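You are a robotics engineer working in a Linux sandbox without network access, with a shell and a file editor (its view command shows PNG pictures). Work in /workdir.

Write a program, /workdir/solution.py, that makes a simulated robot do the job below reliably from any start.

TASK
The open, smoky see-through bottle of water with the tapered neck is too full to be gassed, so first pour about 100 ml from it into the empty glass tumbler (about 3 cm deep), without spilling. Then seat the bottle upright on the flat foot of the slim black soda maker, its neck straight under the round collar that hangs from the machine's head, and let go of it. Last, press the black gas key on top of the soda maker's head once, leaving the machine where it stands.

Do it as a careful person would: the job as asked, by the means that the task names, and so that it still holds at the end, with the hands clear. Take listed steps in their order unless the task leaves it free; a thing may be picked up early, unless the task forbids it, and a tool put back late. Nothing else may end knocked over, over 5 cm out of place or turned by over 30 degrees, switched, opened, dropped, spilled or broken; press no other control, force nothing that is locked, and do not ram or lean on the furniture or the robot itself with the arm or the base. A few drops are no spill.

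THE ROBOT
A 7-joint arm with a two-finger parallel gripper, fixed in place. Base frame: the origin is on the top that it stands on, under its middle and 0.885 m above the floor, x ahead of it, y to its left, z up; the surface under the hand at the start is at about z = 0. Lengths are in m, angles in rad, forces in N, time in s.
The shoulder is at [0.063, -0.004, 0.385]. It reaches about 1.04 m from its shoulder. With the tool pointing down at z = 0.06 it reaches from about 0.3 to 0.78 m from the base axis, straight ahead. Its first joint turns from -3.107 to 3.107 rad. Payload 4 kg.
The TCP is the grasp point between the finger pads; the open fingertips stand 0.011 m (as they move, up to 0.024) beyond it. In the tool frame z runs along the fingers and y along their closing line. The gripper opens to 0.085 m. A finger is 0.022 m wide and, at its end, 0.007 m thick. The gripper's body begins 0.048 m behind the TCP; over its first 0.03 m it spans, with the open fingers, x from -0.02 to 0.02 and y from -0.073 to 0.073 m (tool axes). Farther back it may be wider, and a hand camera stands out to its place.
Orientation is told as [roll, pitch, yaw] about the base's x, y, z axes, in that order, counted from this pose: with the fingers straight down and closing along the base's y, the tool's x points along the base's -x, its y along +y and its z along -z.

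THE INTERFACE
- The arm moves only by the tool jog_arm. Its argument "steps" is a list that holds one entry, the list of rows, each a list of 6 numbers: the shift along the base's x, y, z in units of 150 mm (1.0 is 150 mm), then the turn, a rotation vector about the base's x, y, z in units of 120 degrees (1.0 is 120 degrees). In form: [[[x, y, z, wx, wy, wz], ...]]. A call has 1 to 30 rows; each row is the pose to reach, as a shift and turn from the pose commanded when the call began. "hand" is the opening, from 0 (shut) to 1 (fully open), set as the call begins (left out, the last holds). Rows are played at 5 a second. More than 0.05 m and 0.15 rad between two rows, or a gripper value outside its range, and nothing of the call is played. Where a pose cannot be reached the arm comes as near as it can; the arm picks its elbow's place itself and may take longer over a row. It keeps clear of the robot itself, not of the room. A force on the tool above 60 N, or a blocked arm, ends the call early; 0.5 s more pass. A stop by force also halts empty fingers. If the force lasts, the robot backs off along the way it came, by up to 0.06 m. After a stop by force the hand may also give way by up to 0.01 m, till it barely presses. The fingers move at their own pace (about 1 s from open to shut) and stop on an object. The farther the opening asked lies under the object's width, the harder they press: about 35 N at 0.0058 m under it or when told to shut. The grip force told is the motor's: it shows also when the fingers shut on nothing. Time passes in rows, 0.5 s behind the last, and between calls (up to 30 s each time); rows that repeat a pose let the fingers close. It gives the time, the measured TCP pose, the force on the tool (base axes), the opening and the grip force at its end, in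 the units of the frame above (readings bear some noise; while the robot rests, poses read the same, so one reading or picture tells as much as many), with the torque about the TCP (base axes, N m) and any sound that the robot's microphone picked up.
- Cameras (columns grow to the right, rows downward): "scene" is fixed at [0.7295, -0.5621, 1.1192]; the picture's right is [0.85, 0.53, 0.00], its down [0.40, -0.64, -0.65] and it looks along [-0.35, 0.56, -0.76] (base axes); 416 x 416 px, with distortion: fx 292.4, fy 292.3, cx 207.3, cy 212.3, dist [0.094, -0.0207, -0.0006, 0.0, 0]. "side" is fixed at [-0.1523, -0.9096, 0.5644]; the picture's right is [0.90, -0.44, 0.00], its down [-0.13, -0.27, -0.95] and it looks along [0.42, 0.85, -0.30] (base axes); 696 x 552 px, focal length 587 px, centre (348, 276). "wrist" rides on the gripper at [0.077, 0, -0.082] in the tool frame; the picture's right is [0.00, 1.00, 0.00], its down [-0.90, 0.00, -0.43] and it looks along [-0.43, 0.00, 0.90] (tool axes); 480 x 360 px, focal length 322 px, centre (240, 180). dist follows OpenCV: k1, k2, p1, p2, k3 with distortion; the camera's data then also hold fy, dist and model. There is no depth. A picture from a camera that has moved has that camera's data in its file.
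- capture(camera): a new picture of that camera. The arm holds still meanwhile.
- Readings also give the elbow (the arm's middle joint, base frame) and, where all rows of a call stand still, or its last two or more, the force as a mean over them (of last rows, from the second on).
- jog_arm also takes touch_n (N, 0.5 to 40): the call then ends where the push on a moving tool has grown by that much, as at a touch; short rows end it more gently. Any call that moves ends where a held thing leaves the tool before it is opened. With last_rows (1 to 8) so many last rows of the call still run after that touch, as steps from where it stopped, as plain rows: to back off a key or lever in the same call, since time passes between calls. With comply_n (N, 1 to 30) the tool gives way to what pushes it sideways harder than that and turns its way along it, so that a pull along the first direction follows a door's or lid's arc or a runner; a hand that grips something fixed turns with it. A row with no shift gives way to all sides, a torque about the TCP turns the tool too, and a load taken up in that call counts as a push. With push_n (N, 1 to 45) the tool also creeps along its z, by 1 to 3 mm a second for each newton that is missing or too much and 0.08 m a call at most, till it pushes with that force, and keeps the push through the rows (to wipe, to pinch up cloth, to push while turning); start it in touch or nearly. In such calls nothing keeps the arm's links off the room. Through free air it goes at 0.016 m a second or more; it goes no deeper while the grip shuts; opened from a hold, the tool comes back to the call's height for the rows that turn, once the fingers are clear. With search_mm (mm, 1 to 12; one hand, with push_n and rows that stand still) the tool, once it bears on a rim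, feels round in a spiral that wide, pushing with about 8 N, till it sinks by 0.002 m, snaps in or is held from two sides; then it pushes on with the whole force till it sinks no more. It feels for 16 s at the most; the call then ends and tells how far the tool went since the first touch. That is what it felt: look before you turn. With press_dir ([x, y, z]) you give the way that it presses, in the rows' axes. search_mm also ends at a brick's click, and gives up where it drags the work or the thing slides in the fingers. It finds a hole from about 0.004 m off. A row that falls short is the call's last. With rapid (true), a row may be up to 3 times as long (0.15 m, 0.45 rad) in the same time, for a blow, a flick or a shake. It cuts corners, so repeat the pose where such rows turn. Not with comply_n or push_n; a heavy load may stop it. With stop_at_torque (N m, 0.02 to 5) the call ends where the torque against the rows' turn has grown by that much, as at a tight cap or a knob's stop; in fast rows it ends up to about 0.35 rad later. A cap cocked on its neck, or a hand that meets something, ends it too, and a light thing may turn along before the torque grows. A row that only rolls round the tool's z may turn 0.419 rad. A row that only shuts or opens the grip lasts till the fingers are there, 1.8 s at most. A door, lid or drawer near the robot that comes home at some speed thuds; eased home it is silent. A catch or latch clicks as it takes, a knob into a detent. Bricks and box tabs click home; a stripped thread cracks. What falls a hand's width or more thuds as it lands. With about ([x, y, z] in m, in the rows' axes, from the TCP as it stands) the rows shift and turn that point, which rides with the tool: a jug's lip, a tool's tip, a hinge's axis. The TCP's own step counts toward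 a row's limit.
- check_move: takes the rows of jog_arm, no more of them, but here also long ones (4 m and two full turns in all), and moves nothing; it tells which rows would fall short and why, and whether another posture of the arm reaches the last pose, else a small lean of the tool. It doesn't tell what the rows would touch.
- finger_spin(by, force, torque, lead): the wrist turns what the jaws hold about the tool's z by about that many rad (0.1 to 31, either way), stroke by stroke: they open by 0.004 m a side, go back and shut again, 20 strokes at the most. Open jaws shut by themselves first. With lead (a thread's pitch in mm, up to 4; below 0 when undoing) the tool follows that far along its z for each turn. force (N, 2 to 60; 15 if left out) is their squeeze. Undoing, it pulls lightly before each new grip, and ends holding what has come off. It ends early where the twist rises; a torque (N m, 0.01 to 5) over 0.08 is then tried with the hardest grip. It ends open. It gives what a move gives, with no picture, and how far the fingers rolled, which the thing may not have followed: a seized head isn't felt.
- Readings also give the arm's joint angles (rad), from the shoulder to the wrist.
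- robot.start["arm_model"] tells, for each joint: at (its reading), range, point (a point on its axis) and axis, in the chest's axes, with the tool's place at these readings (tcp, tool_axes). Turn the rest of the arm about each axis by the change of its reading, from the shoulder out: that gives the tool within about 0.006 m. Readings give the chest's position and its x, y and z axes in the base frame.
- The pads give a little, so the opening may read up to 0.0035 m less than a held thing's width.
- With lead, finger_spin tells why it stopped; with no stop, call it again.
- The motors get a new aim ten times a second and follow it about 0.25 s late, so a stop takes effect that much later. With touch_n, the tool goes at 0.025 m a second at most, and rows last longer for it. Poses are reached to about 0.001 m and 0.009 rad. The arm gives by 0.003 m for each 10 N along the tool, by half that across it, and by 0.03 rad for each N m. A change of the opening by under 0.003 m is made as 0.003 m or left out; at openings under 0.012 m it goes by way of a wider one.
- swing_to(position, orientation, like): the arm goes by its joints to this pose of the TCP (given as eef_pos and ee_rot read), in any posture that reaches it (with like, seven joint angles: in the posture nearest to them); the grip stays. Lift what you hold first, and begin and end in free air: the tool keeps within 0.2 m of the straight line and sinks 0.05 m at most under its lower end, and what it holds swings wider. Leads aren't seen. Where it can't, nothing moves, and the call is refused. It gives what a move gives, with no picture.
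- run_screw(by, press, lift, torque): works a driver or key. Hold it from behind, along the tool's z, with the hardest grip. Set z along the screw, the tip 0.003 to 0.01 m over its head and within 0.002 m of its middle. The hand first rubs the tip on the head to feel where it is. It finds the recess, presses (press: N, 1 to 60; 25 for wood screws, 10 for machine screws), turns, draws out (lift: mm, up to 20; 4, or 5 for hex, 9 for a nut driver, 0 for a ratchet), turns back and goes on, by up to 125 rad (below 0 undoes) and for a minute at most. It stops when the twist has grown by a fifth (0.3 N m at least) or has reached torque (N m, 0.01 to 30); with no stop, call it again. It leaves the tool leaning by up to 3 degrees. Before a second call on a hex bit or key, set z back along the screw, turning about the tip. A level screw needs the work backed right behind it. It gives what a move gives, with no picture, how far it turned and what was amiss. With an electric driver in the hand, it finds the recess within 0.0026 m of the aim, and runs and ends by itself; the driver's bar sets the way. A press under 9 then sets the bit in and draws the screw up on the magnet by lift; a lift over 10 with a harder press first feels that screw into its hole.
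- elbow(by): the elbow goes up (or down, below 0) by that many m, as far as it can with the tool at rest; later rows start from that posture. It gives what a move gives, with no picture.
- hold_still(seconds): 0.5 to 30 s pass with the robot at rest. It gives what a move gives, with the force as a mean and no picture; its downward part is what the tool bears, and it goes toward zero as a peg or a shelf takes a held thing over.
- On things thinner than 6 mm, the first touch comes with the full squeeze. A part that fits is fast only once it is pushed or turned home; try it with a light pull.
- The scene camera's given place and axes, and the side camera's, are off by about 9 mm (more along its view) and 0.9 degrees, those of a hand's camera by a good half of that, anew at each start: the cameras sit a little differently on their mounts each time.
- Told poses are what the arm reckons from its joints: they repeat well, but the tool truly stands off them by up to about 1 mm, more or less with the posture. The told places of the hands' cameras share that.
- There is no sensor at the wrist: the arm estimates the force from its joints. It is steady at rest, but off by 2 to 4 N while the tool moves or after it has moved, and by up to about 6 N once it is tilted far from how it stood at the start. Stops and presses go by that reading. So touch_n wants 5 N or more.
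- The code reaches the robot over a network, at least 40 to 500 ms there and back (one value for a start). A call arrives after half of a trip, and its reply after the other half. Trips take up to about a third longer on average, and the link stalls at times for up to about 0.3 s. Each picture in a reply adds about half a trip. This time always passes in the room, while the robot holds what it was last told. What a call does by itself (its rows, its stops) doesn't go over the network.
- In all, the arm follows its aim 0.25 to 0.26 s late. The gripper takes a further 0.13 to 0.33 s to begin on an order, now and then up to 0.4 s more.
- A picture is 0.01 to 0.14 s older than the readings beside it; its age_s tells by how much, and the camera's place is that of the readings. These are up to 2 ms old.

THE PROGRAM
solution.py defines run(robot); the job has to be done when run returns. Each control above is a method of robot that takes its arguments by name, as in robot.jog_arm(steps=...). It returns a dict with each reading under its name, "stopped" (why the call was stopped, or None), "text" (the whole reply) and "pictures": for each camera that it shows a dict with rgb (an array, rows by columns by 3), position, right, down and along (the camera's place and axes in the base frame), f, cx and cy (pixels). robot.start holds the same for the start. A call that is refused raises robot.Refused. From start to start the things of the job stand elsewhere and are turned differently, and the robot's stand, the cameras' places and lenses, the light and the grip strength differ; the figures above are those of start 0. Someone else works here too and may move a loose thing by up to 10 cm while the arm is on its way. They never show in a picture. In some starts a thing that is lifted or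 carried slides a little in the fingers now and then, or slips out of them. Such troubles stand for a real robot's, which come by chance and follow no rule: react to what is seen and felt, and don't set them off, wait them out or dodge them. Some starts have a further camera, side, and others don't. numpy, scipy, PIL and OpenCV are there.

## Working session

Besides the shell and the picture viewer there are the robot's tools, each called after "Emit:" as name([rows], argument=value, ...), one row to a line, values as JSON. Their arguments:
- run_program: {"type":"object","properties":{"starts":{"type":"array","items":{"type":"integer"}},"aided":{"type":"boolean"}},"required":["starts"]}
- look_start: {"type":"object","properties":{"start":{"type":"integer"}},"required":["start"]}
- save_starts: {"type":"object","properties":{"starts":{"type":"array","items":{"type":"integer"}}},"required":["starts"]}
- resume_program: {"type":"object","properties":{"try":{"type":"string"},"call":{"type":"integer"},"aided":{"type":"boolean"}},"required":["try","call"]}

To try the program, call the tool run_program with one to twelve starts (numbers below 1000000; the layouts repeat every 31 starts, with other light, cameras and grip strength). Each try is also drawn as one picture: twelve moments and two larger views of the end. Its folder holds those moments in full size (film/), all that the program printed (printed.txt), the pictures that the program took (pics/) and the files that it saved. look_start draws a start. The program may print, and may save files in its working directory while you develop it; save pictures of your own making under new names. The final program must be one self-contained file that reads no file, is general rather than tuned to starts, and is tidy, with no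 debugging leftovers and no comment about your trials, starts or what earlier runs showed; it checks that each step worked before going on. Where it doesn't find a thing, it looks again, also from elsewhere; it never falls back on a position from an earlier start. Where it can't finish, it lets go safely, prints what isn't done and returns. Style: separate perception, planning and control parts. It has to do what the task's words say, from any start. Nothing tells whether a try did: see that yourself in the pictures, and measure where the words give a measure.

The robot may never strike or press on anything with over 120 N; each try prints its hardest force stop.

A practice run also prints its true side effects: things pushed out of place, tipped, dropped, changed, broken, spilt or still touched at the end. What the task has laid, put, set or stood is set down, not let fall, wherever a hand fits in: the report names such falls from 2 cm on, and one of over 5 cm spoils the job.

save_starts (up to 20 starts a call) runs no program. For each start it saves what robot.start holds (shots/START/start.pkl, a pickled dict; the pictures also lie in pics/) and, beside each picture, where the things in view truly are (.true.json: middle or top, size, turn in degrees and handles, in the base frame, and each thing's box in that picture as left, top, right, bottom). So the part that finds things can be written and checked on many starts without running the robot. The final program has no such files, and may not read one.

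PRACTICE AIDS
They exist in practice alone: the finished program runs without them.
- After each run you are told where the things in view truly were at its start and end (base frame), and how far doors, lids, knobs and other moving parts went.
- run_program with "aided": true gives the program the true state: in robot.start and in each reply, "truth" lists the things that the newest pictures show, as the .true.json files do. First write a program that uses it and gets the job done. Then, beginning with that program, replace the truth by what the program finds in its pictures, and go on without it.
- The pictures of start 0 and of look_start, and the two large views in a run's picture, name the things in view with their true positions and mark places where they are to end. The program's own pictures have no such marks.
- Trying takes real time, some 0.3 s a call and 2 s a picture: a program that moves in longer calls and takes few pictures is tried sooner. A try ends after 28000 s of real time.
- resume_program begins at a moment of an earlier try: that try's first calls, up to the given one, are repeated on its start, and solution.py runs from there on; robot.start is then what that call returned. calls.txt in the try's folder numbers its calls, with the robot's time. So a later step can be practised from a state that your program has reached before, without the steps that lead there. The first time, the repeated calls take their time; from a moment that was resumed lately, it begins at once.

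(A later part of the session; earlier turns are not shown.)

View /workdir/tmp/sc0.png

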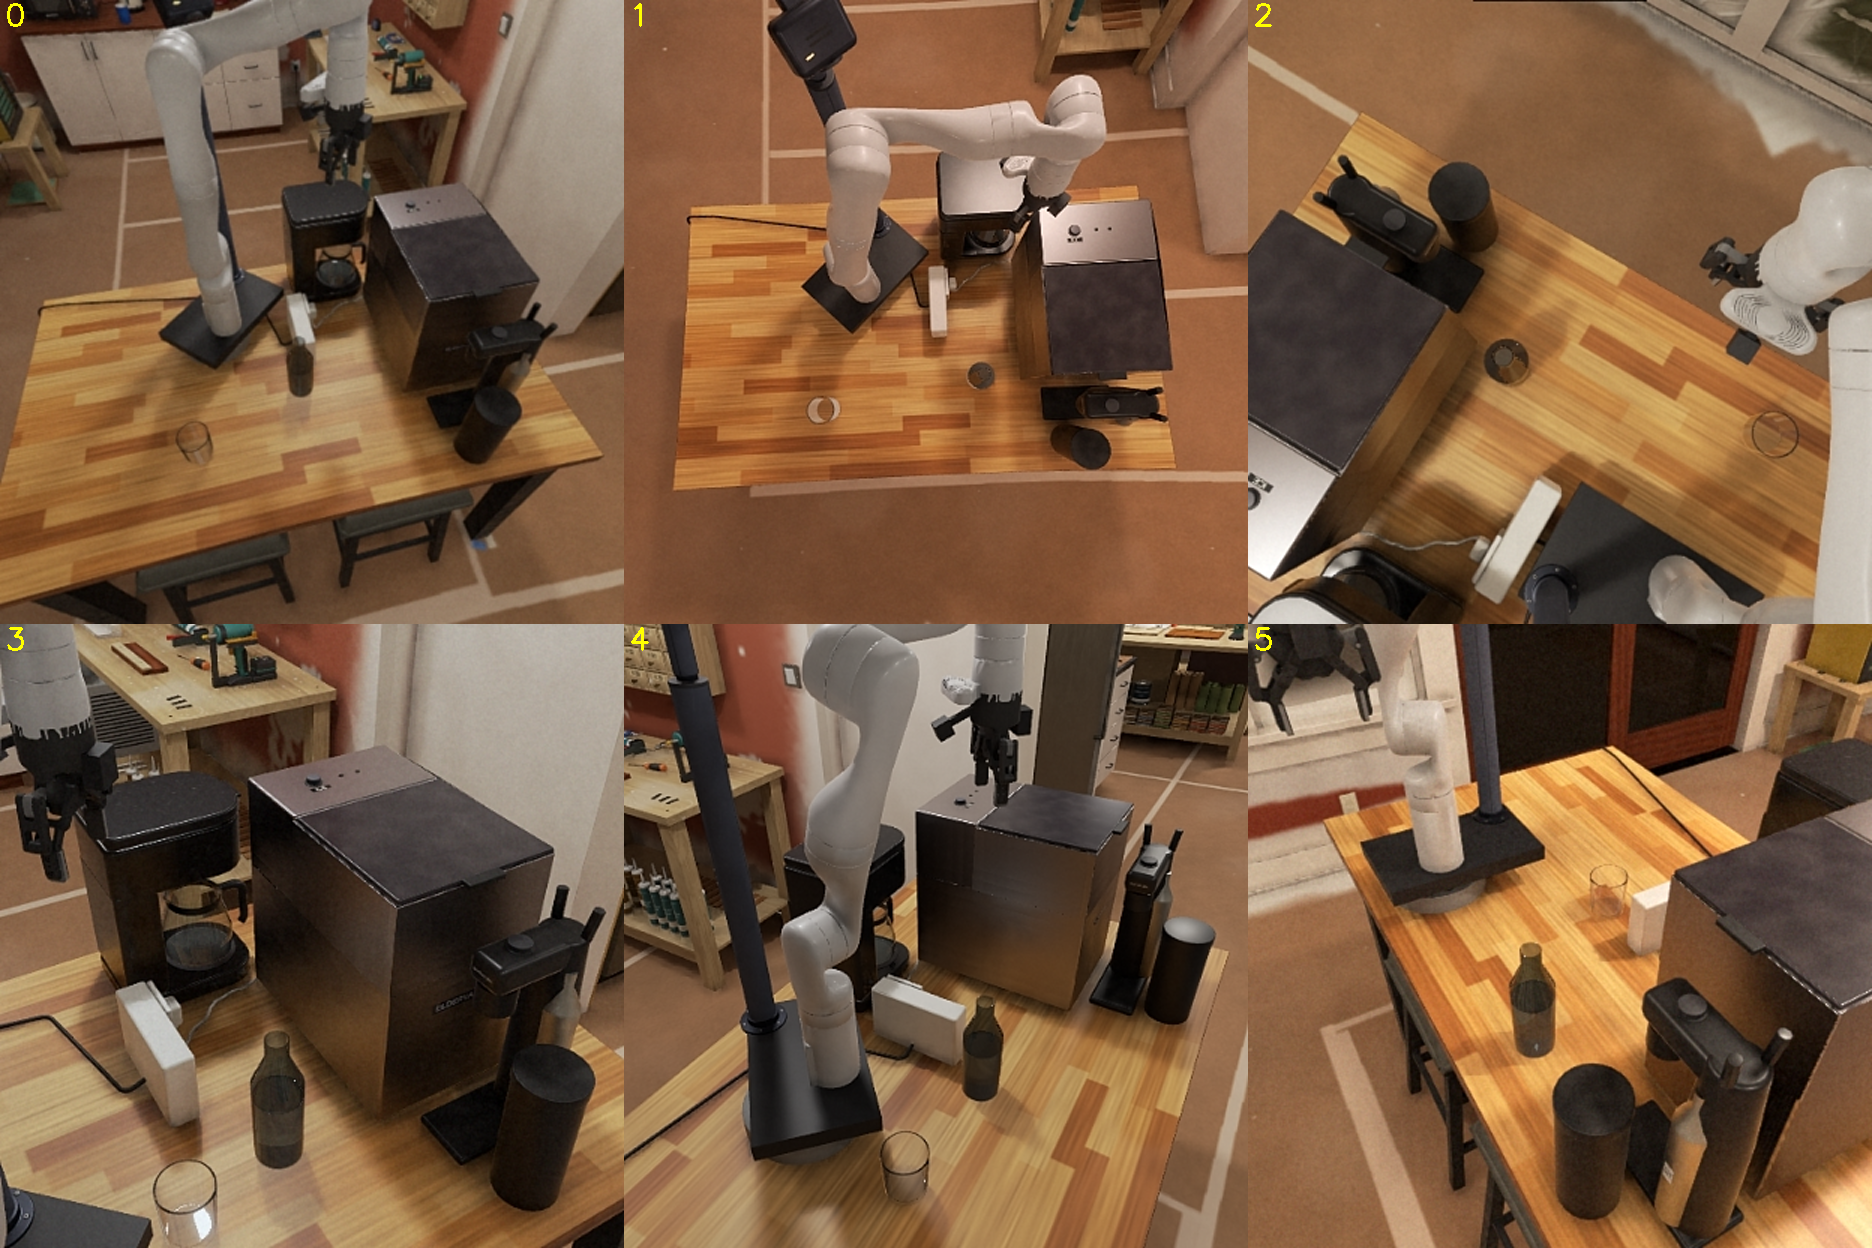

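View /workdir/tmp/sc6.png

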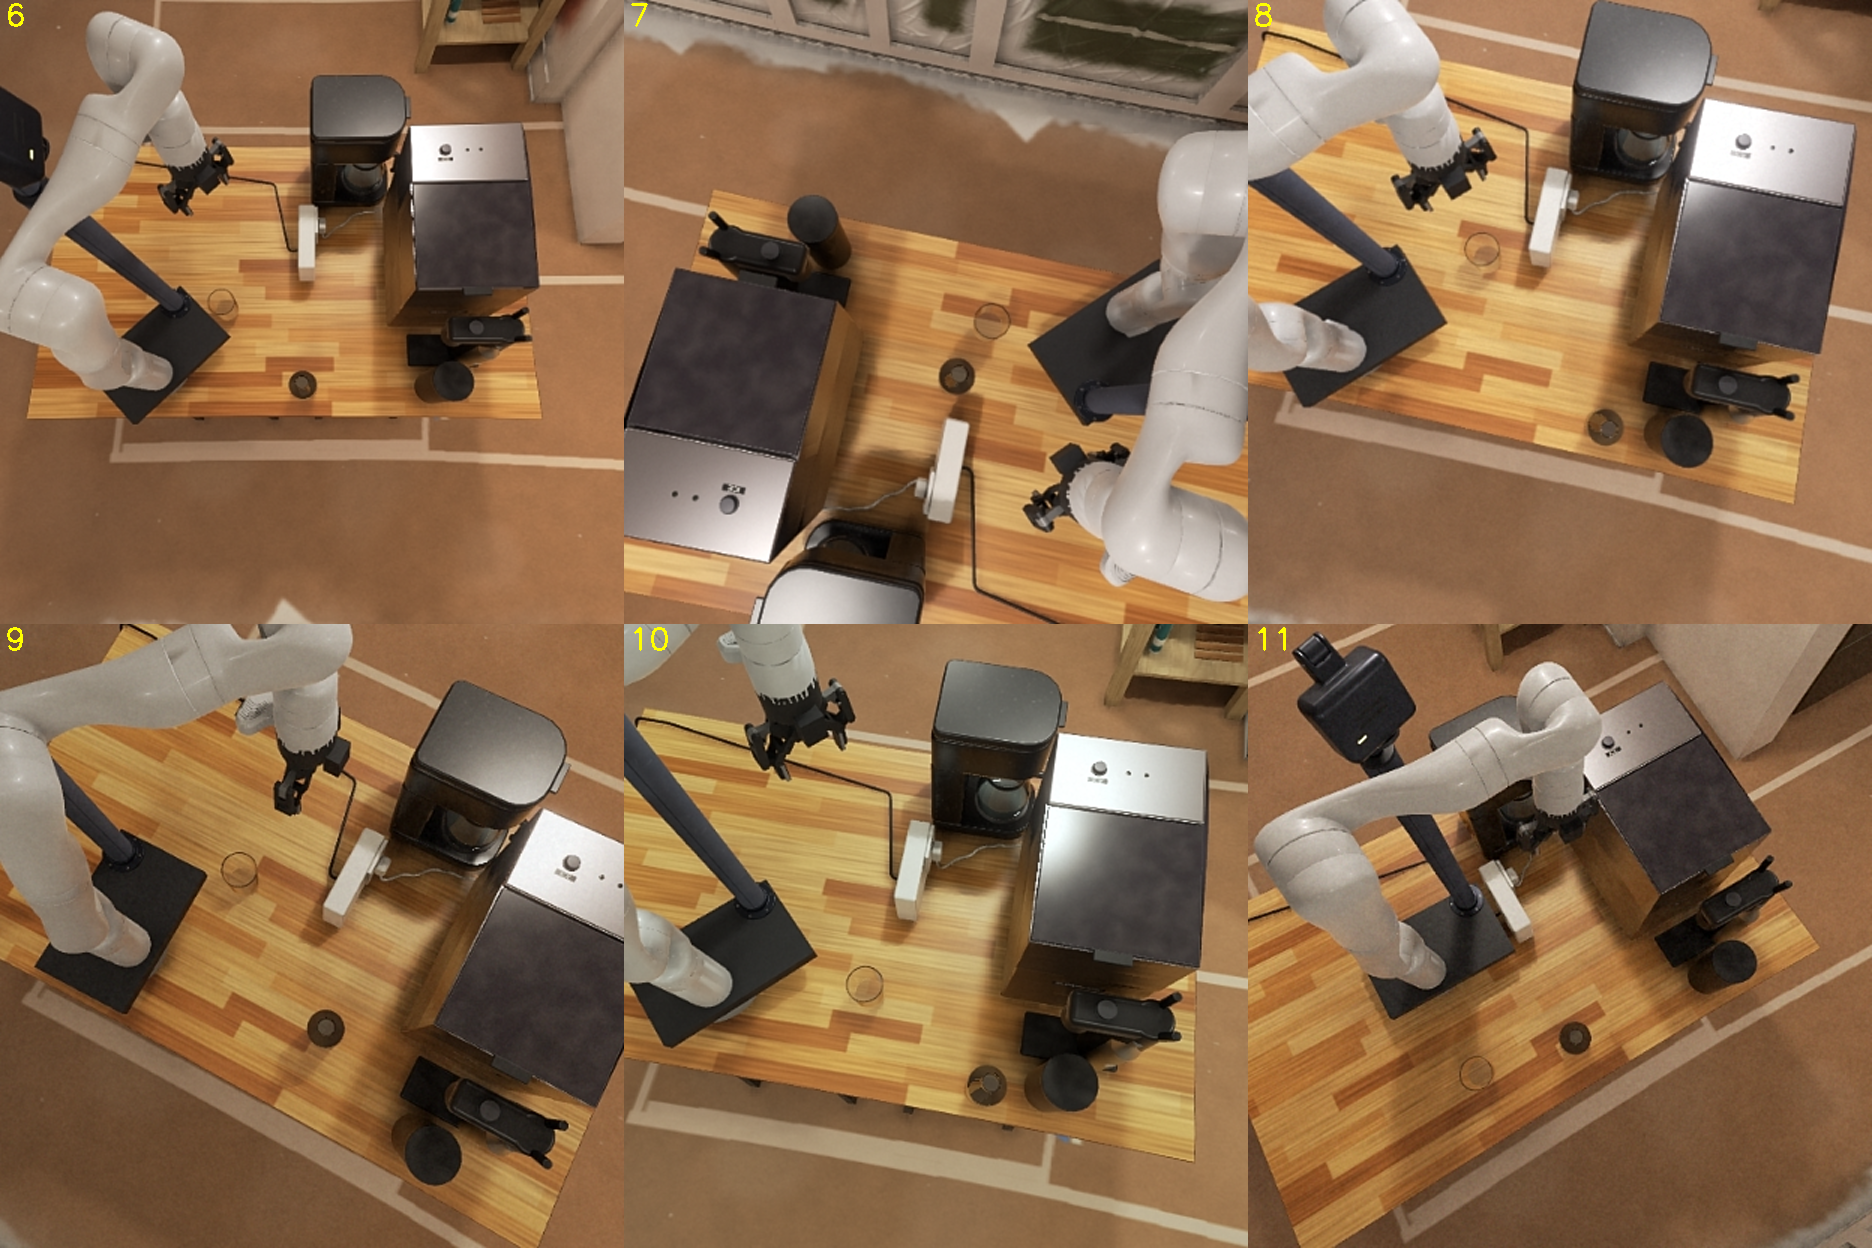

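View /workdir/tmp/sc12.png

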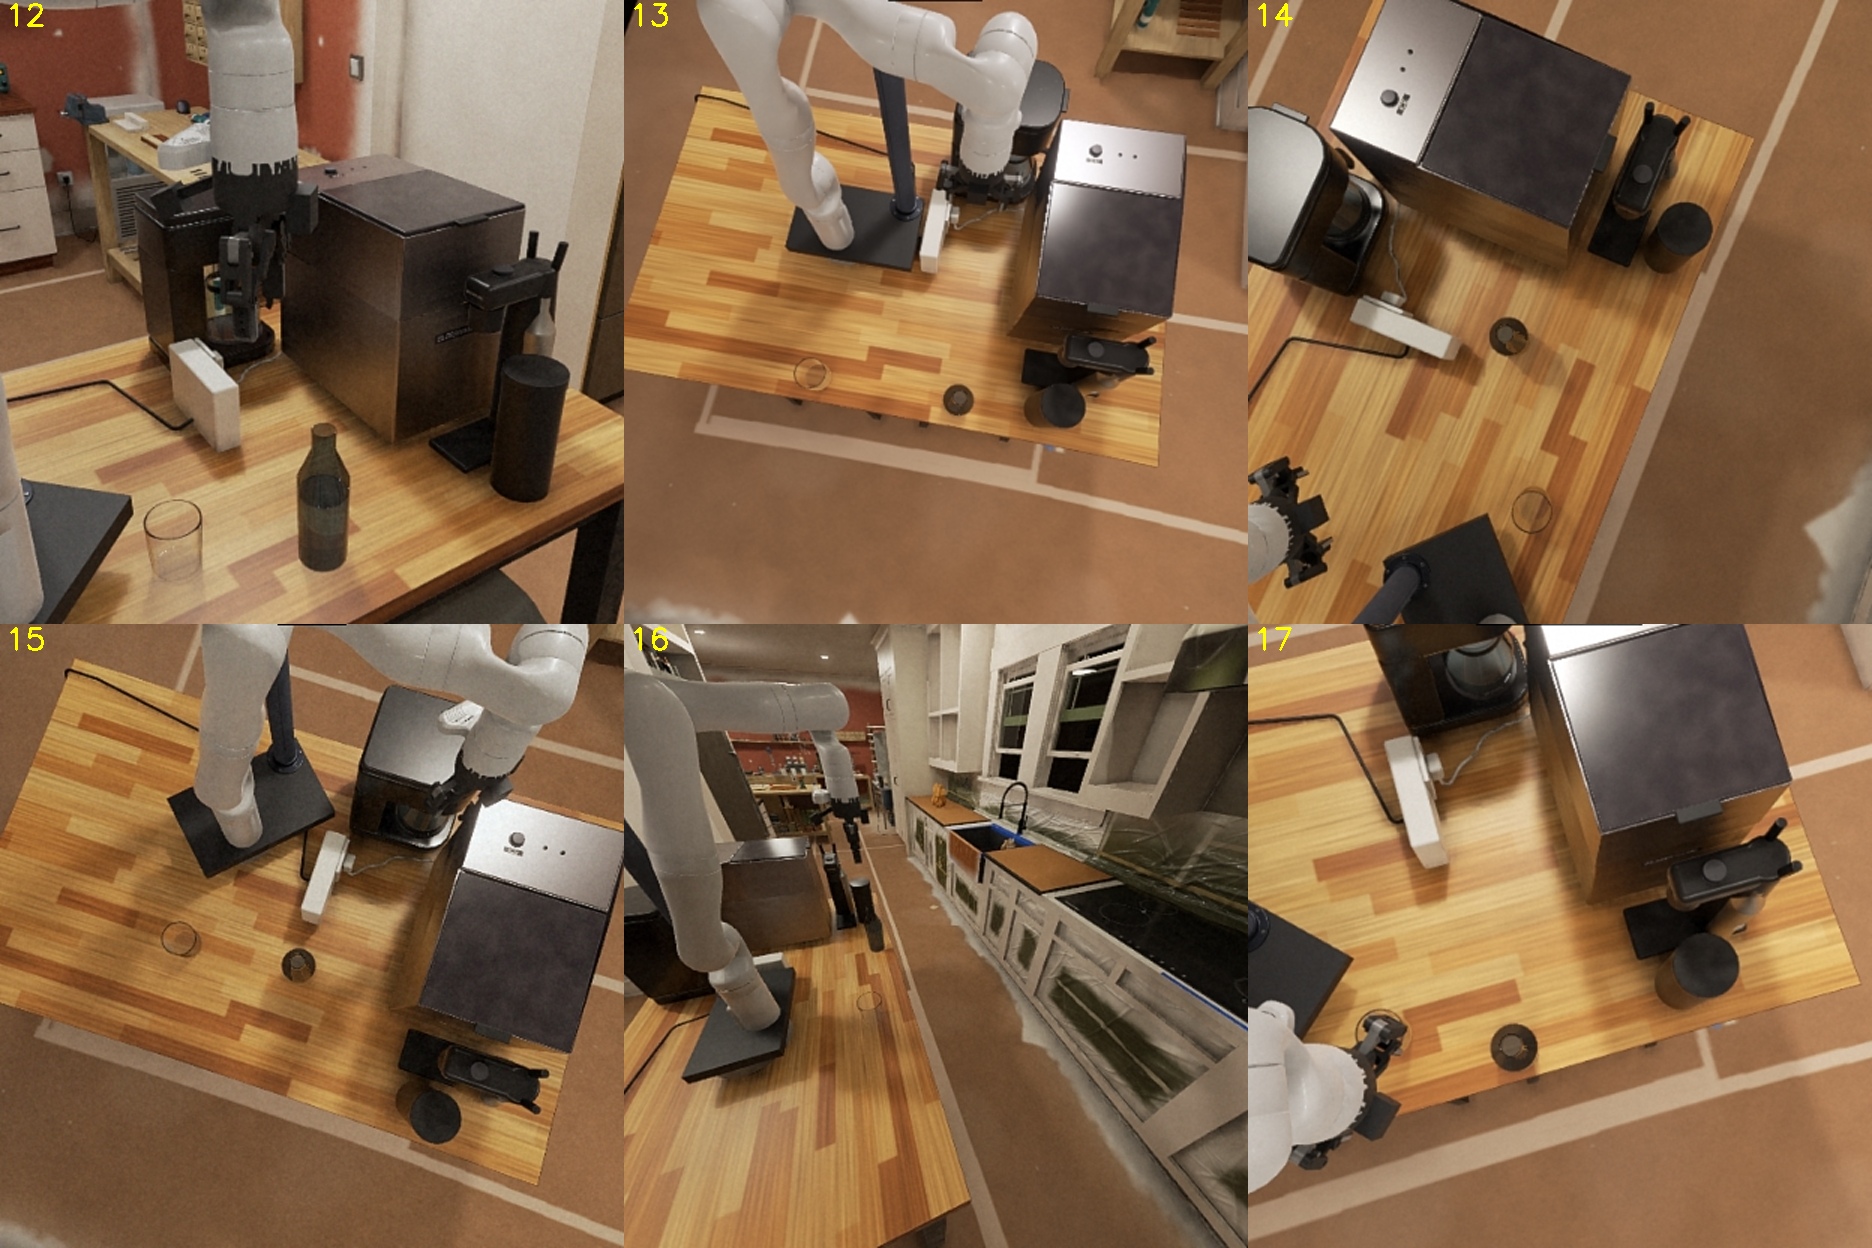

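```bash
cd /workdir && cat > tmp/lib0.py <<'E'
import numpy as np, pickle, time, os
from scipy.spatial.transform import Rotation as Rot
R0=np.diag([-1.,1.,-1.])
def pose_of(r):
    return np.array(r['eef_pos'],float), Rot.from_euler('xyz',r['ee_rot']).as_matrix()@R0
def rpy(R):
    import warnings
    with warnings.catch_warnings():
        warnings.simplefilter('ignore')
        return Rot.from_matrix(R@R0).as_euler('xyz').tolist()
def tool_R(az,pitch,roll=0.):
    "tool z toward azimuth az, pitched down by pitch; roll 0 = camera above"
    z=np.array([np.cos(az)*np.cos(pitch),np.sin(az)*np.cos(pitch),-np.sin(pitch)])
    x=np.array([np.cos(az)*np.sin(pitch),np.sin(az)*np.sin(pitch),np.cos(pitch)])
    R=np.column_stack([x,np.cross(z,x),z])
    return R@Rot.from_rotvec([0,0,roll]).as_matrix()
CAMP=np.array([0.077,0,-0.082]); CAMA=np.arctan2(0.43,0.9028)
def look_pose(target,az,elev,dist,roll=0.):
    "camera looks at target along azimuth az, downwards by elev"
    C=tool_R(az,elev,roll)
    R=C@Rot.from_rotvec([0,CAMA,0]).as_matrix()
    return np.array(target)-dist*C[:,2]-R@CAMP,R
class Bot:
    def __init__(s,robot):
        s.r=robot; s.last=robot.start; s.p,s.R=pose_of(robot.start); s.n=0
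    def swing(s,p,R,like=None):
        kw={} if like is None else dict(like=[float(v) for v in like])
        s.last=s.r.swing_to(position=[float(v) for v in p],orientation=rpy(R),**kw)
        s.p,s.R=np.array(p,float),R
        return s.last
    def rows(s,poses,**kw):
        rows=[list((p-s.p)/0.15)+list(Rot.from_matrix(R@s.R.T).as_rotvec()/np.radians(120)) for p,R in poses]
        s.last=s.r.jog_arm(steps=[[[float(v) for v in r] for r in rows]],**kw)
        if s.last['stopped']: s.p,s.R=pose_of(s.last)
        else: s.p,s.R=np.array(poses[-1][0],float),poses[-1][1]
        return s.last
    def line(s,p,R=None,ds=0.035,da=0.12,**kw):
        R=s.R if R is None else R
        p=np.array(p,float)
        w=Rot.from_matrix(R@s.R.T).as_rotvec()
        n=max(1,int(np.ceil(max(np.linalg.norm(p-s.p)/ds,np.linalg.norm(w)/da))))
        P=[(s.p+(p-s.p)*k/n,Rot.from_rotvec(w*k/n).as_matrix()@s.R) for k in range(1,n+1)]
        for i in range(0,n,25):
            r=s.rows(P[i:i+25],**kw)
            if r['stopped']: break
        return r
    def snap(s,cam,name):
        r=s.r.capture(camera=cam)
        pickle.dump(r,open(f'{name}_{cam}.pkl','wb'))
        return r
E
cat > solution.py <<'E'
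import sys; sys.path.insert(0,'/workdir/tmp')
E
cat tmp/lib0.py > solution.py; cat >> solution.py <<'E'
def run(robot):
    print(os.getcwd(), os.listdir('.'), os.path.exists('/workdir/tmp/lib0.py'), os.cpu_count())
    print([a for a in dir(robot) if not a.startswith('_')])
    print(robot.start.get('truth'))
    b=Bot(robot)
    az=np.radians(45)
    t=time.time()
    r=b.line([0.42,-0.1,0.55]); print({k:v for k,v in r.items() if k!='pictures'}, list(r['pictures']), time.time()-t)
    r=robot.check_move(steps=[[[1,0,0,0,0,0],[4,0,0,0,0,0]]]); print({k:v for k,v in r.items() if k!='pictures'})
    stand=np.array([0.733,0.151,0.016])
    views=[('a',stand+[0,0,0.17],45,45,0.45,0),('b',stand+[0,0,0.17],45,25,0.36,0),('c',stand+[0,0,0.32],20,60,0.25,0),
           ('d',[0.334,-0.013,0.11],70,45,0.4,0),('e',[0.215,-0.318,0.05],-60,80,0.35,0)]
    for name,tg,a,e,d,ro in views:
        p,R=look_pose(tg,np.radians(a),np.radians(e),d,ro)
        print(name,p)
        try:
            b.line([b.p[0],b.p[1],max(b.p[2],0.5)])
            t=time.time()
            r=b.swing([p[0],p[1],max(p[2],0.5)],R); print(r['text'],time.time()-t)
            r=b.line(p); print(r['text'])
        except robot.Refused as ex:
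            print('refused',ex); continue
        t=time.time()
        r=b.snap('wrist',name); print(r['text'],time.time()-t)
        b.snap('side',name)
E

```

```text
(no output)
```

Emit:
run_program(starts=[0], aided=true)

```text
start 0: the program ran to its end; ended at 44 s after 27 calls; force stops 0; side effects: none; picture: runs/002_start0/film.png
truly, at the start (base frame, m): soda bottle middle [0.334, -0.013, 0.111], turned -90.0 degrees; tumbler middle [0.215, -0.318, 0.046], turned 178.0 degrees; soda maker stand top [0.733, 0.151, 0.016], turned -45.0 degrees; soda maker gas key middle [0.751, 0.168, 0.34], slid to -0.0 (shut 0.0, open 0.004); ice maker ice key middle [0.421, 0.407, 0.416], slid to -0.0 (shut 0.0, open 0.004); ice maker lid middle [0.603, 0.295, 0.407], turned to -0.0 degrees (shut 0.0, open 100.0); coffee machine lid middle [0.168, 0.387, 0.346], turned to -0.0 degrees (shut 0.0, open 100.0)
truly, at the end (base frame, m): soda bottle middle [0.334, -0.013, 0.111], turned -90.0 degrees; tumbler middle [0.215, -0.318, 0.046], turned 178.0 degrees; soda maker stand top [0.733, 0.151, 0.016], turned -45.0 degrees; soda maker gas key middle [0.751, 0.168, 0.34], slid to -0.0 (shut 0.0, open 0.004)
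truly, parts that move: soda maker gas key slides from 0 (shut) to 4 (open) mm: -0 at the start, -0 to -0 on the way, -0 at the end; ice maker ice key slides from 0 (shut) to 4 (open) mm: -0 at the start, -0 to -0 on the way, -0 at the end; ice maker lid turns from 0 (shut) to 100 (open) degrees: -0 at the start, -0 to -0 on the way, -0 at the end; coffee machine lid turns from 0 (shut) to 100 (open) degrees: -0 at the start, -0 to -0 on the way, -0 at the end; soda maker bottle collar slides from 0 (shut) to 30 (open) mm: 0 at the start, 0 to 0 on the way, 0 at the end
: [0.186, -0.1949, 0.7361]
chest position: [0.0, -0.0001, 0.3849]
chest axes: [[1.0, 0.0, 0.0], [0.0, 1.0, 0.0], [0.0, 0.0, 1.0]] 4.0779759883880615
clock: 23.9
eef_pos: [0.639, 0.1164, 0.4433]
ee_rot: [-0.007, 0.97, -2.8]
contact_force: [-0.8, -0.5, -0.1]
torque: [0.21, -0.01, -0.14]
opening: 0.0852
grip_force: 0.0
joint angles: [-0.874, 0.595, -1.421, 1.957, -1.497, -0.442, 1.918]
elbow: [0.1999, -0.1838, 0.7371]
joints allow a turn about the tool's z of: [5.061, -1.047]
chest position: [0.0, -0.0001, 0.3849]
chest axes: [[1.0, 0.0, 0.0], [0.0, 1.0, 0.0], [0.0, 0.0, 1.0]]
taken 0.682490348815918
d [ 0.25488917 -0.23035522  0.2928586 ]
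clock: 32.7
eef_pos: [0.255, -0.2305, 0.5001]
ee_rot: [0.01, 1.23, -1.909]
contact_force: [1.2, -2.0, 1.1]
torque: [0.34, 0.22, 0.44]
opening: 0.0852
grip_force: 0.0
joint angles: [-1.998, 0.998, -1.386, 1.41, -0.222, 1.841, 1.745]
elbow: [-0.0951, -0.3138, 0.618]
chest position: [0.0, -0.0001, 0.3849]
chest axes: [[1.0, 0.0, 0.0], [0.0, 1.0, 0.0], [0.0, 0.0, 1.0]] 8.290533781051636
clock: 34.5
eef_pos: [0.2557, -0.2301, 0.2931]
ee_rot: [0.008, 1.234, -1.908]
contact_force: [-0.5, -2.8, 0.8]
torque: [0.28, -0.14, 0.19]
opening: 0.0852
grip_force: 0.1
joint angles: [-1.97, 1.304, -1.196, 1.59, 0.082, 1.574, 1.963]
elbow: [-0.106, -0.3689, 0.502]
joints allow a turn about the tool's z of: [6.283, -2.094]
chest position: [0.0, -0.0001, 0.3849]
chest axes: [[1.0, 0.0, 0.0], [0.0, 1.0, 0.0], [0.0, 0.0, 1.0]]
taken 0.5980682373046875
e [ 0.17704608 -0.25226188  0.28321948]
clock: 42.5
eef_pos: [0.1772, -0.2524, 0.5006]
ee_rot: [-0.002, 0.62, 2.098]
contact_force: [2.5, 3.9, 1.5]
torque: [-0.1, 0.42, -0.54]
opening: 0.0852
grip_force: 0.0
joint angles: [-3.04, -0.799, -0.368, 2.077, -0.911, 1.829, 1.501]
elbow: [0.3609, 0.0359, 0.6772]
chest position: [0.0, -0.0001, 0.3849]
chest axes: [[1.0, 0.0, 0.0], [0.0, 1.0, 0.0], [0.0, 0.0, 1.0]] 5.476498126983643
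clock: 44.2
eef_pos: [0.1777, -0.2532, 0.3467]
ee_rot: [0.0, 0.614, 2.097]
contact_force: [2.7, 1.1, 2.0]
torque: [0.11, 0.44, -0.52]
opening: 0.0852
grip_force: 0.1
joint angles: [-2.862, -0.709, -0.614, 2.532, -1.056, 1.246, 1.677]
elbow: [0.3242, 0.0821, 0.7019]
out of reach, approached as far as the arm can: row 6 (row 6: joint 4 at its end (1 is at the shoulder); short by 0.033 m and 0.0 rad)
joints allow a turn about the tool's z of: [4.712, -1.92]
chest position: [0.0, -0.0001, 0.3849]
chest axes: [[1.0, 0.0, 0.0], [0.0, 1.0, 0.0], [0.0, 0.0, 1.0]]
taken 0.6417033672332764
```

```bash
cd /workdir && ls -R runs/002_start0 | head -60; head -c 5000 runs/002_start0/printed.txt; cat runs/002_start0/calls.txt | cut -c1-150 | head -12
```

```text
runs/002_start0:
a_side.pkl
a_wrist.pkl
b_side.pkl
b_wrist.pkl
c_side.pkl
c_wrist.pkl
calls.txt
d_side.pkl
d_wrist.pkl
e_side.pkl
e_wrist.pkl
film
film.png
pics
printed.txt
solution.py

runs/002_start0/film:
00_0s.png
01_5s.png
02_5s.png
03_11s.png
04_16s.png
05_16s.png
06_22s.png
07_22s.png
08_33s.png
09_42s.png
10_42s.png
11_44s.png

runs/002_start0/pics:
000_scene.json
000_scene.png
000_side.json
000_side.png
000_wrist.json
000_wrist.png
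008_wrist.json
008_wrist.png
009_side.json
009_side.png
014_wrist.json
014_wrist.png
015_side.json
015_side.png
020_wrist.json
020_wrist.png
021_side.json
021_side.png
026_wrist.json
026_wrist.png
027_side.json
027_side.png
032_wrist.json
032_wrist.png
033_side.json
033_side.png
/workdir/runs/002_start0 ['.link', 'solution.py', 'printed.txt', 'pics'] True 2
['Refused', 'start']
[{'name': 'soda bottle', 'centre': [0.334, -0.013, 0.111], 'size': [0.076, 0.074, 0.222], 'yaw': -90.0, 'tilt': 0, 'foot_top_z': [0.0, 0.222]}, {'name': 'tumbler', 'centre': [0.215, -0.318, 0.046], 'size': [0.08, 0.078, 0.092], 'yaw': 178.0, 'tilt': 0, 'foot_top_z': [0.0, 0.092]}, {'name': 'soda maker stand', 'top': [0.733, 0.151, 0.016], 'size': [0.09, 0.09], 'yaw': -45.0}, {'name': 'soda maker gas key', 'centre': [0.751, 0.168, 0.34], 'handles': [[0.751, 0.168, 0.345]], 'moves': 'slides', 'axis': [0.0, 0.0, -1.0], 'now': -0.0, 'shut_open': [0.0, 0.004]}, {'name': 'ice maker ice key', 'centre': [0.421, 0.407, 0.416], 'handles': [[0.421, 0.407, 0.42]], 'moves': 'slides', 'axis': [0.0, 0.0, -1.0], 'now': -0.0, 'shut_open': [0.0, 0.004]}, {'name': 'ice maker lid', 'centre': [0.603, 0.295, 0.407], 'handles': [[0.697, 0.202, 0.407]], 'moves': 'turns', 'axis': [-0.71, -0.71, 0.0], 'pivot': [0.515, 0.383, 0.412], 'now': -0.0, 'shut_open': [0.0, 100.0]}, {'name': 'coffee machine lid', 'centre': [0.168, 0.387, 0.346], 'handles': [[0.262, 0.481, 0.345]], 'moves': 'turns', 'axis': [0.71, -0.71, 0.0], 'pivot': [0.087, 0.306, 0.338], 'now': -0.0, 'shut_open': [0.0, 100.0]}]
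{'stopped': None, 'text': "clock: 4.4\neef_pos: [0.4199, -0.1002, 0.55]\nee_rot: [0.003, 0.0, 0.002]\ncontact_force: [-0.4, 2.2, -1.4]\ntorque: [-0.13, 0.02, -0.03]\nopening: 0.0852\ngrip_force: 0.1\njoint angles: [-1.093, 0.363, -1.283, 1.199, 0.354, 1.819, 3.061]\nelbow: [0.1171, -0.1321, 0.78]\njoints allow a turn about the tool's z of: [6.283, -0.349]\nchest position: [0.0, -0.0001, 0.3849]\nchest axes: [[1.0, 0.0, 0.0], [0.0, 1.0, 0.0], [0.0, 0.0, 1.0]]", 'clock': 4.4, 'eef_pos': [0.4199, -0.1002, 0.55], 'ee_rot': [0.003, 0.0, 0.002], 'contact_force': [-0.4, 2.2, -1.4], 'torque': [-0.13, 0.02, -0.03], 'opening': 0.0852, 'grip_force': 0.1, 'joint angles': [-1.093, 0.363, -1.283, 1.199, 0.354, 1.819, 3.061], 'elbow': [0.1171, -0.1321, 0.78], "joints allow a turn about the tool's z of": [6.283, -0.349], 'chest position': [0.0, -0.0001, 0.3849], 'chest axes': [[1.0, 0.0, 0.0], [0.0, 1.0, 0.0], [0.0, 0.0, 1.0]], 'truth': [{'name': 'soda bottle', 'centre': [0.334, -0.013, 0.111], 'size': [0.076, 0.074, 0.222], 'yaw': -90.0, 'tilt': 0, 'foot_top_z': [0.0, 0.222]}, {'name': 'tumbler', 'centre': [0.215, -0.318, 0.046], 'size': [0.08, 0.078, 0.092], 'yaw': 178.0, 'tilt': 0, 'foot_top_z': [0.0, 0.092]}, {'name': 'soda maker stand', 'top': [0.733, 0.151, 0.016], 'size': [0.09, 0.09], 'yaw': -45.0}, {'name': 'soda maker gas key', 'centre': [0.751, 0.168, 0.34], 'handles': [[0.751, 0.168, 0.345]], 'moves': 'slides', 'axis': [0.0, 0.0, -1.0], 'now': -0.0, 'shut_open': [0.0, 0.004]}]} [] 8.067633867263794
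{'stopped': None, 'text': 'would fall short: row 2 (row 2: joint 6, 7 at its end (1 is at the shoulder); short by 0.447 m and 0.0 rad; no clear posture reaches the last pose from here)', 'would fall short': 'row 2 (row 2: joint 6, 7 at its end (1 is at the shoulder); short by 0.447 m and 0.0 rad; no clear posture reaches the last pose from here)', 'truth': [{'name': 'soda bottle', 'centre': [0.334, -0.013, 0.111], 'size': [0.076, 0.074, 0.222], 'yaw': -90.0, 'tilt': 0, 'foot_top_z': [0.0, 0.222]}, {'name': 'tumbler', 'centre': [0.215, -0.318, 0.046], 'size': [0.08, 0.078, 0.092], 'yaw': 178.0, 'tilt': 0, 'foot_top_z': [0.0, 0.092]}, {'name': 'soda maker stand', 'top': [0.733, 0.151, 0.016], 'size': [0.09, 0.09], 'yaw': -45.0}, {'name': 'soda maker gas key', 'centre': [0.751, 0.168, 0.34], 'handles': [[0.751, 0.168, 0.345]], 'moves': 'slides', 'axis': [0.0, 0.0, -1.0], 'now': -0.0, 'shut_open': [0.0, 0.004]}]}
a [ 0.54444295 -0.03755705  0.40421394]
clock: 9.7
eef_pos: [0.5441, -0.0372, 0.4998]
ee_rot: [0.002, 1.23, -2.356]
contact_force: [0.7, -0.5, 0.7]
torque: [0.31, 0.19, 0.24]
opening: 0.0852
grip_force: 0.1
joint angles: [-1.536, 0.555, -1.187, 1.902, -0.955, 0.827, 1.92]
elbow: [0.058, -0.2172, 0.7461]
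chest position: [0.0, -0.0001, 0.3849]
chest axes: [[1.0, 0.0, 0.0], [0.0, 1.0, 0.0], [0.0, 0.0, 1.0]] 6.447166442871094
clock: 10.8
eef_pos: [0.5437, -0.0371, 0.4043]
ee_rot: [0.002, 1.234, -2.353]
contact_force: [-0.7, -0.3, 0.5]
torque: [0.25, 0.02, -0.01]
opening: 0.0852
grip_force: 0.1
joint angles: [-1.459, 0.789, -1.14, 2.039, -0.983, 0.604, 2.189]
elbow: [0.0841, -0.294, 0.685]
joints allow a turn about the tool's z of: [5.411, -2.967]
chest position: [0.0, -0.0001, 0.3849]
chest axes: [[1.0, 0.0, 0.0], [0.0, 1.0, 0.0], [0.0, 0.0, 1.0]]
taken 1.1115434169769287
b [ 0.56071751 -0.02128249  0.26181532]
clock: 14.4
eef_pos: [0.5604, -0.0208, 0.4997]
ee_rot: [2.916, 1.56, 0.564]
contact_force: [1.1, -2.6, 1.7]
torque: [0.33, 0.26, 0.39]
opening: 0.0852
grip_force: 0.0
joint angles: [-1.499, 0.984, -1.342, 2.042, -1.232, 0.6, 2.431]
elbow: [0.0749, -0.3471, 0.623]
chest position: [0.0, -0.0001, 0.3849]
chest axes: [[1.0, 0.0, 0.0], [0.0, 1.0, 0.0], [0.01 4.4 s jog_arm
2 4.5 s check_move
3 5.2 s jog_arm
4 9.7 s swing_to
5 10.8 s jog_arm
6 10.9 s capture
7 11.0 s capture
8 12.2 s jog_arm
9 14.4 s swing_to
10 16.4 s jog_arm
11 16.4 s capture
12 16.5 s capture
```

View /workdir/runs/002_start0/film.png

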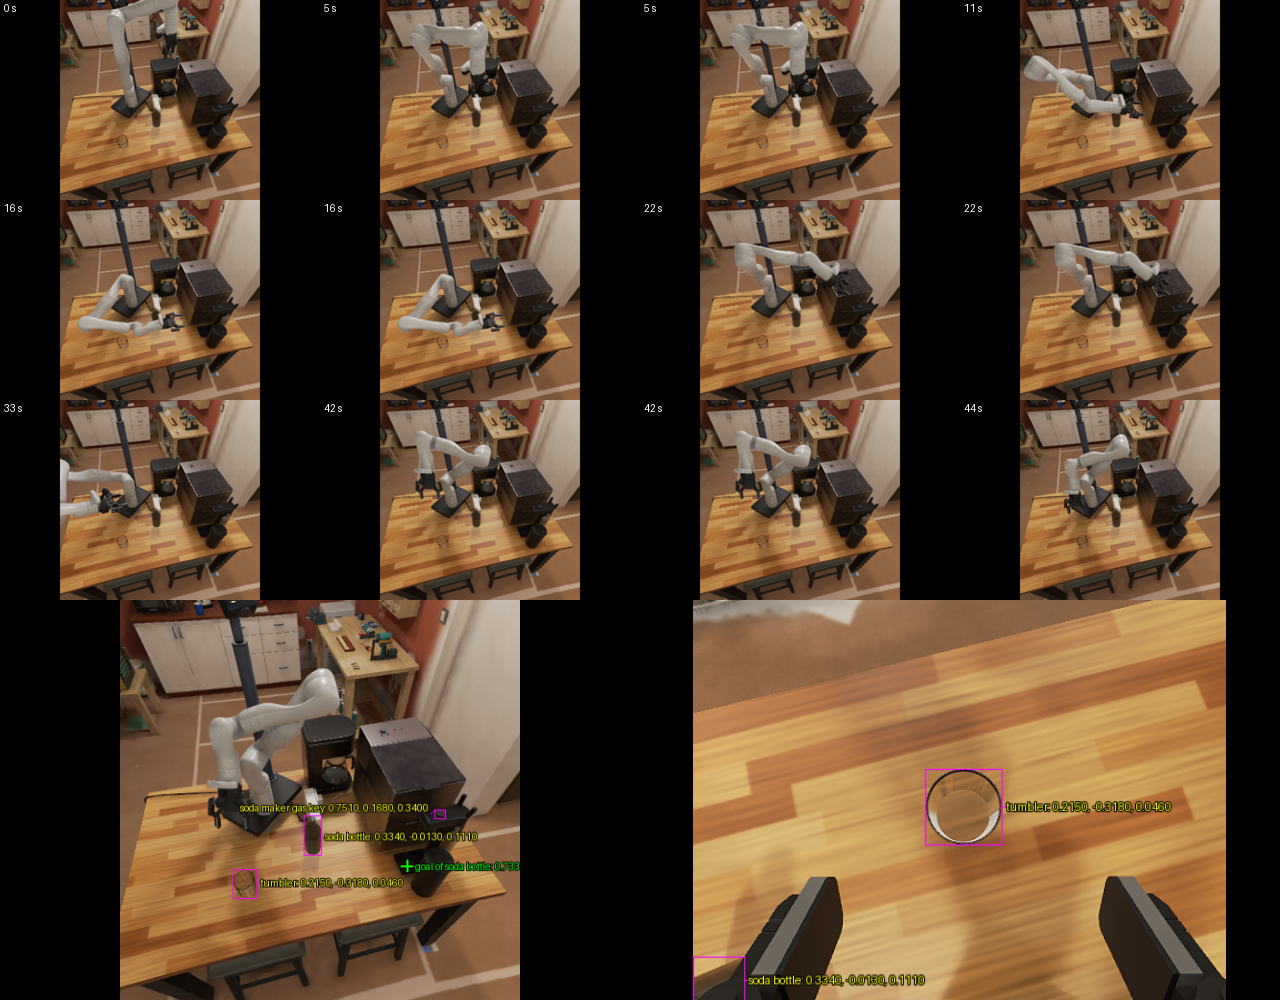

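```bash
cd /workdir && python3 -c "
import cv2,numpy as np
ims=[cv2.resize(cv2.imread(f'runs/002_start0/pics/{n}_wrist.png'),None,fx=1.8,fy=1.8,interpolation=cv2.INTER_CUBIC) for n in ['008','014','020','026']]
g=lambda im:(255*(im/255.)**0.7).astype(np.uint8)
cv2.imwrite('tmp/v.png',g(np.vstack([np.hstack(ims[:2]),np.hstack(ims[2:])])))
"; grep -n "eef_pos\|joint angles\|out of" runs/002_start0/printed.txt | cut -c1-120 | tail -22
```

```text
4:{'stopped': None, 'text': "clock: 4.4\neef_pos: [0.4199, -0.1002, 0.55]\nee_rot: [0.003, 0.0, 0.002]\ncontact_force: [
8:eef_pos: [0.5441, -0.0372, 0.4998]
14:joint angles: [-1.536, 0.555, -1.187, 1.902, -0.955, 0.827, 1.92]
19:eef_pos: [0.5437, -0.0371, 0.4043]
25:joint angles: [-1.459, 0.789, -1.14, 2.039, -0.983, 0.604, 2.189]
33:eef_pos: [0.5604, -0.0208, 0.4997]
39:joint angles: [-1.499, 0.984, -1.342, 2.042, -1.232, 0.6, 2.431]
44:eef_pos: [0.5601, -0.0215, 0.2616]
50:joint angles: [-1.445, 1.639, -1.133, 2.026, -0.927, 0.396, 2.794]
58:eef_pos: [0.6381, 0.1162, 0.4999]
64:joint angles: [-0.946, 0.599, -1.593, 1.84, -1.799, -0.565, 2.227]
69:eef_pos: [0.639, 0.1164, 0.4433]
75:joint angles: [-0.874, 0.595, -1.421, 1.957, -1.497, -0.442, 1.918]
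83:eef_pos: [0.255, -0.2305, 0.5001]
89:joint angles: [-1.998, 0.998, -1.386, 1.41, -0.222, 1.841, 1.745]
94:eef_pos: [0.2557, -0.2301, 0.2931]
100:joint angles: [-1.97, 1.304, -1.196, 1.59, 0.082, 1.574, 1.963]
108:eef_pos: [0.1772, -0.2524, 0.5006]
114:joint angles: [-3.04, -0.799, -0.368, 2.077, -0.911, 1.829, 1.501]
119:eef_pos: [0.1777, -0.2532, 0.3467]
125:joint angles: [-2.862, -0.709, -0.614, 2.532, -1.056, 1.246, 1.677]
127:out of reach, approached as far as the arm can: row 6 (row 6: joint 4 at its end (1 is at the shoulder); short by 0.
```

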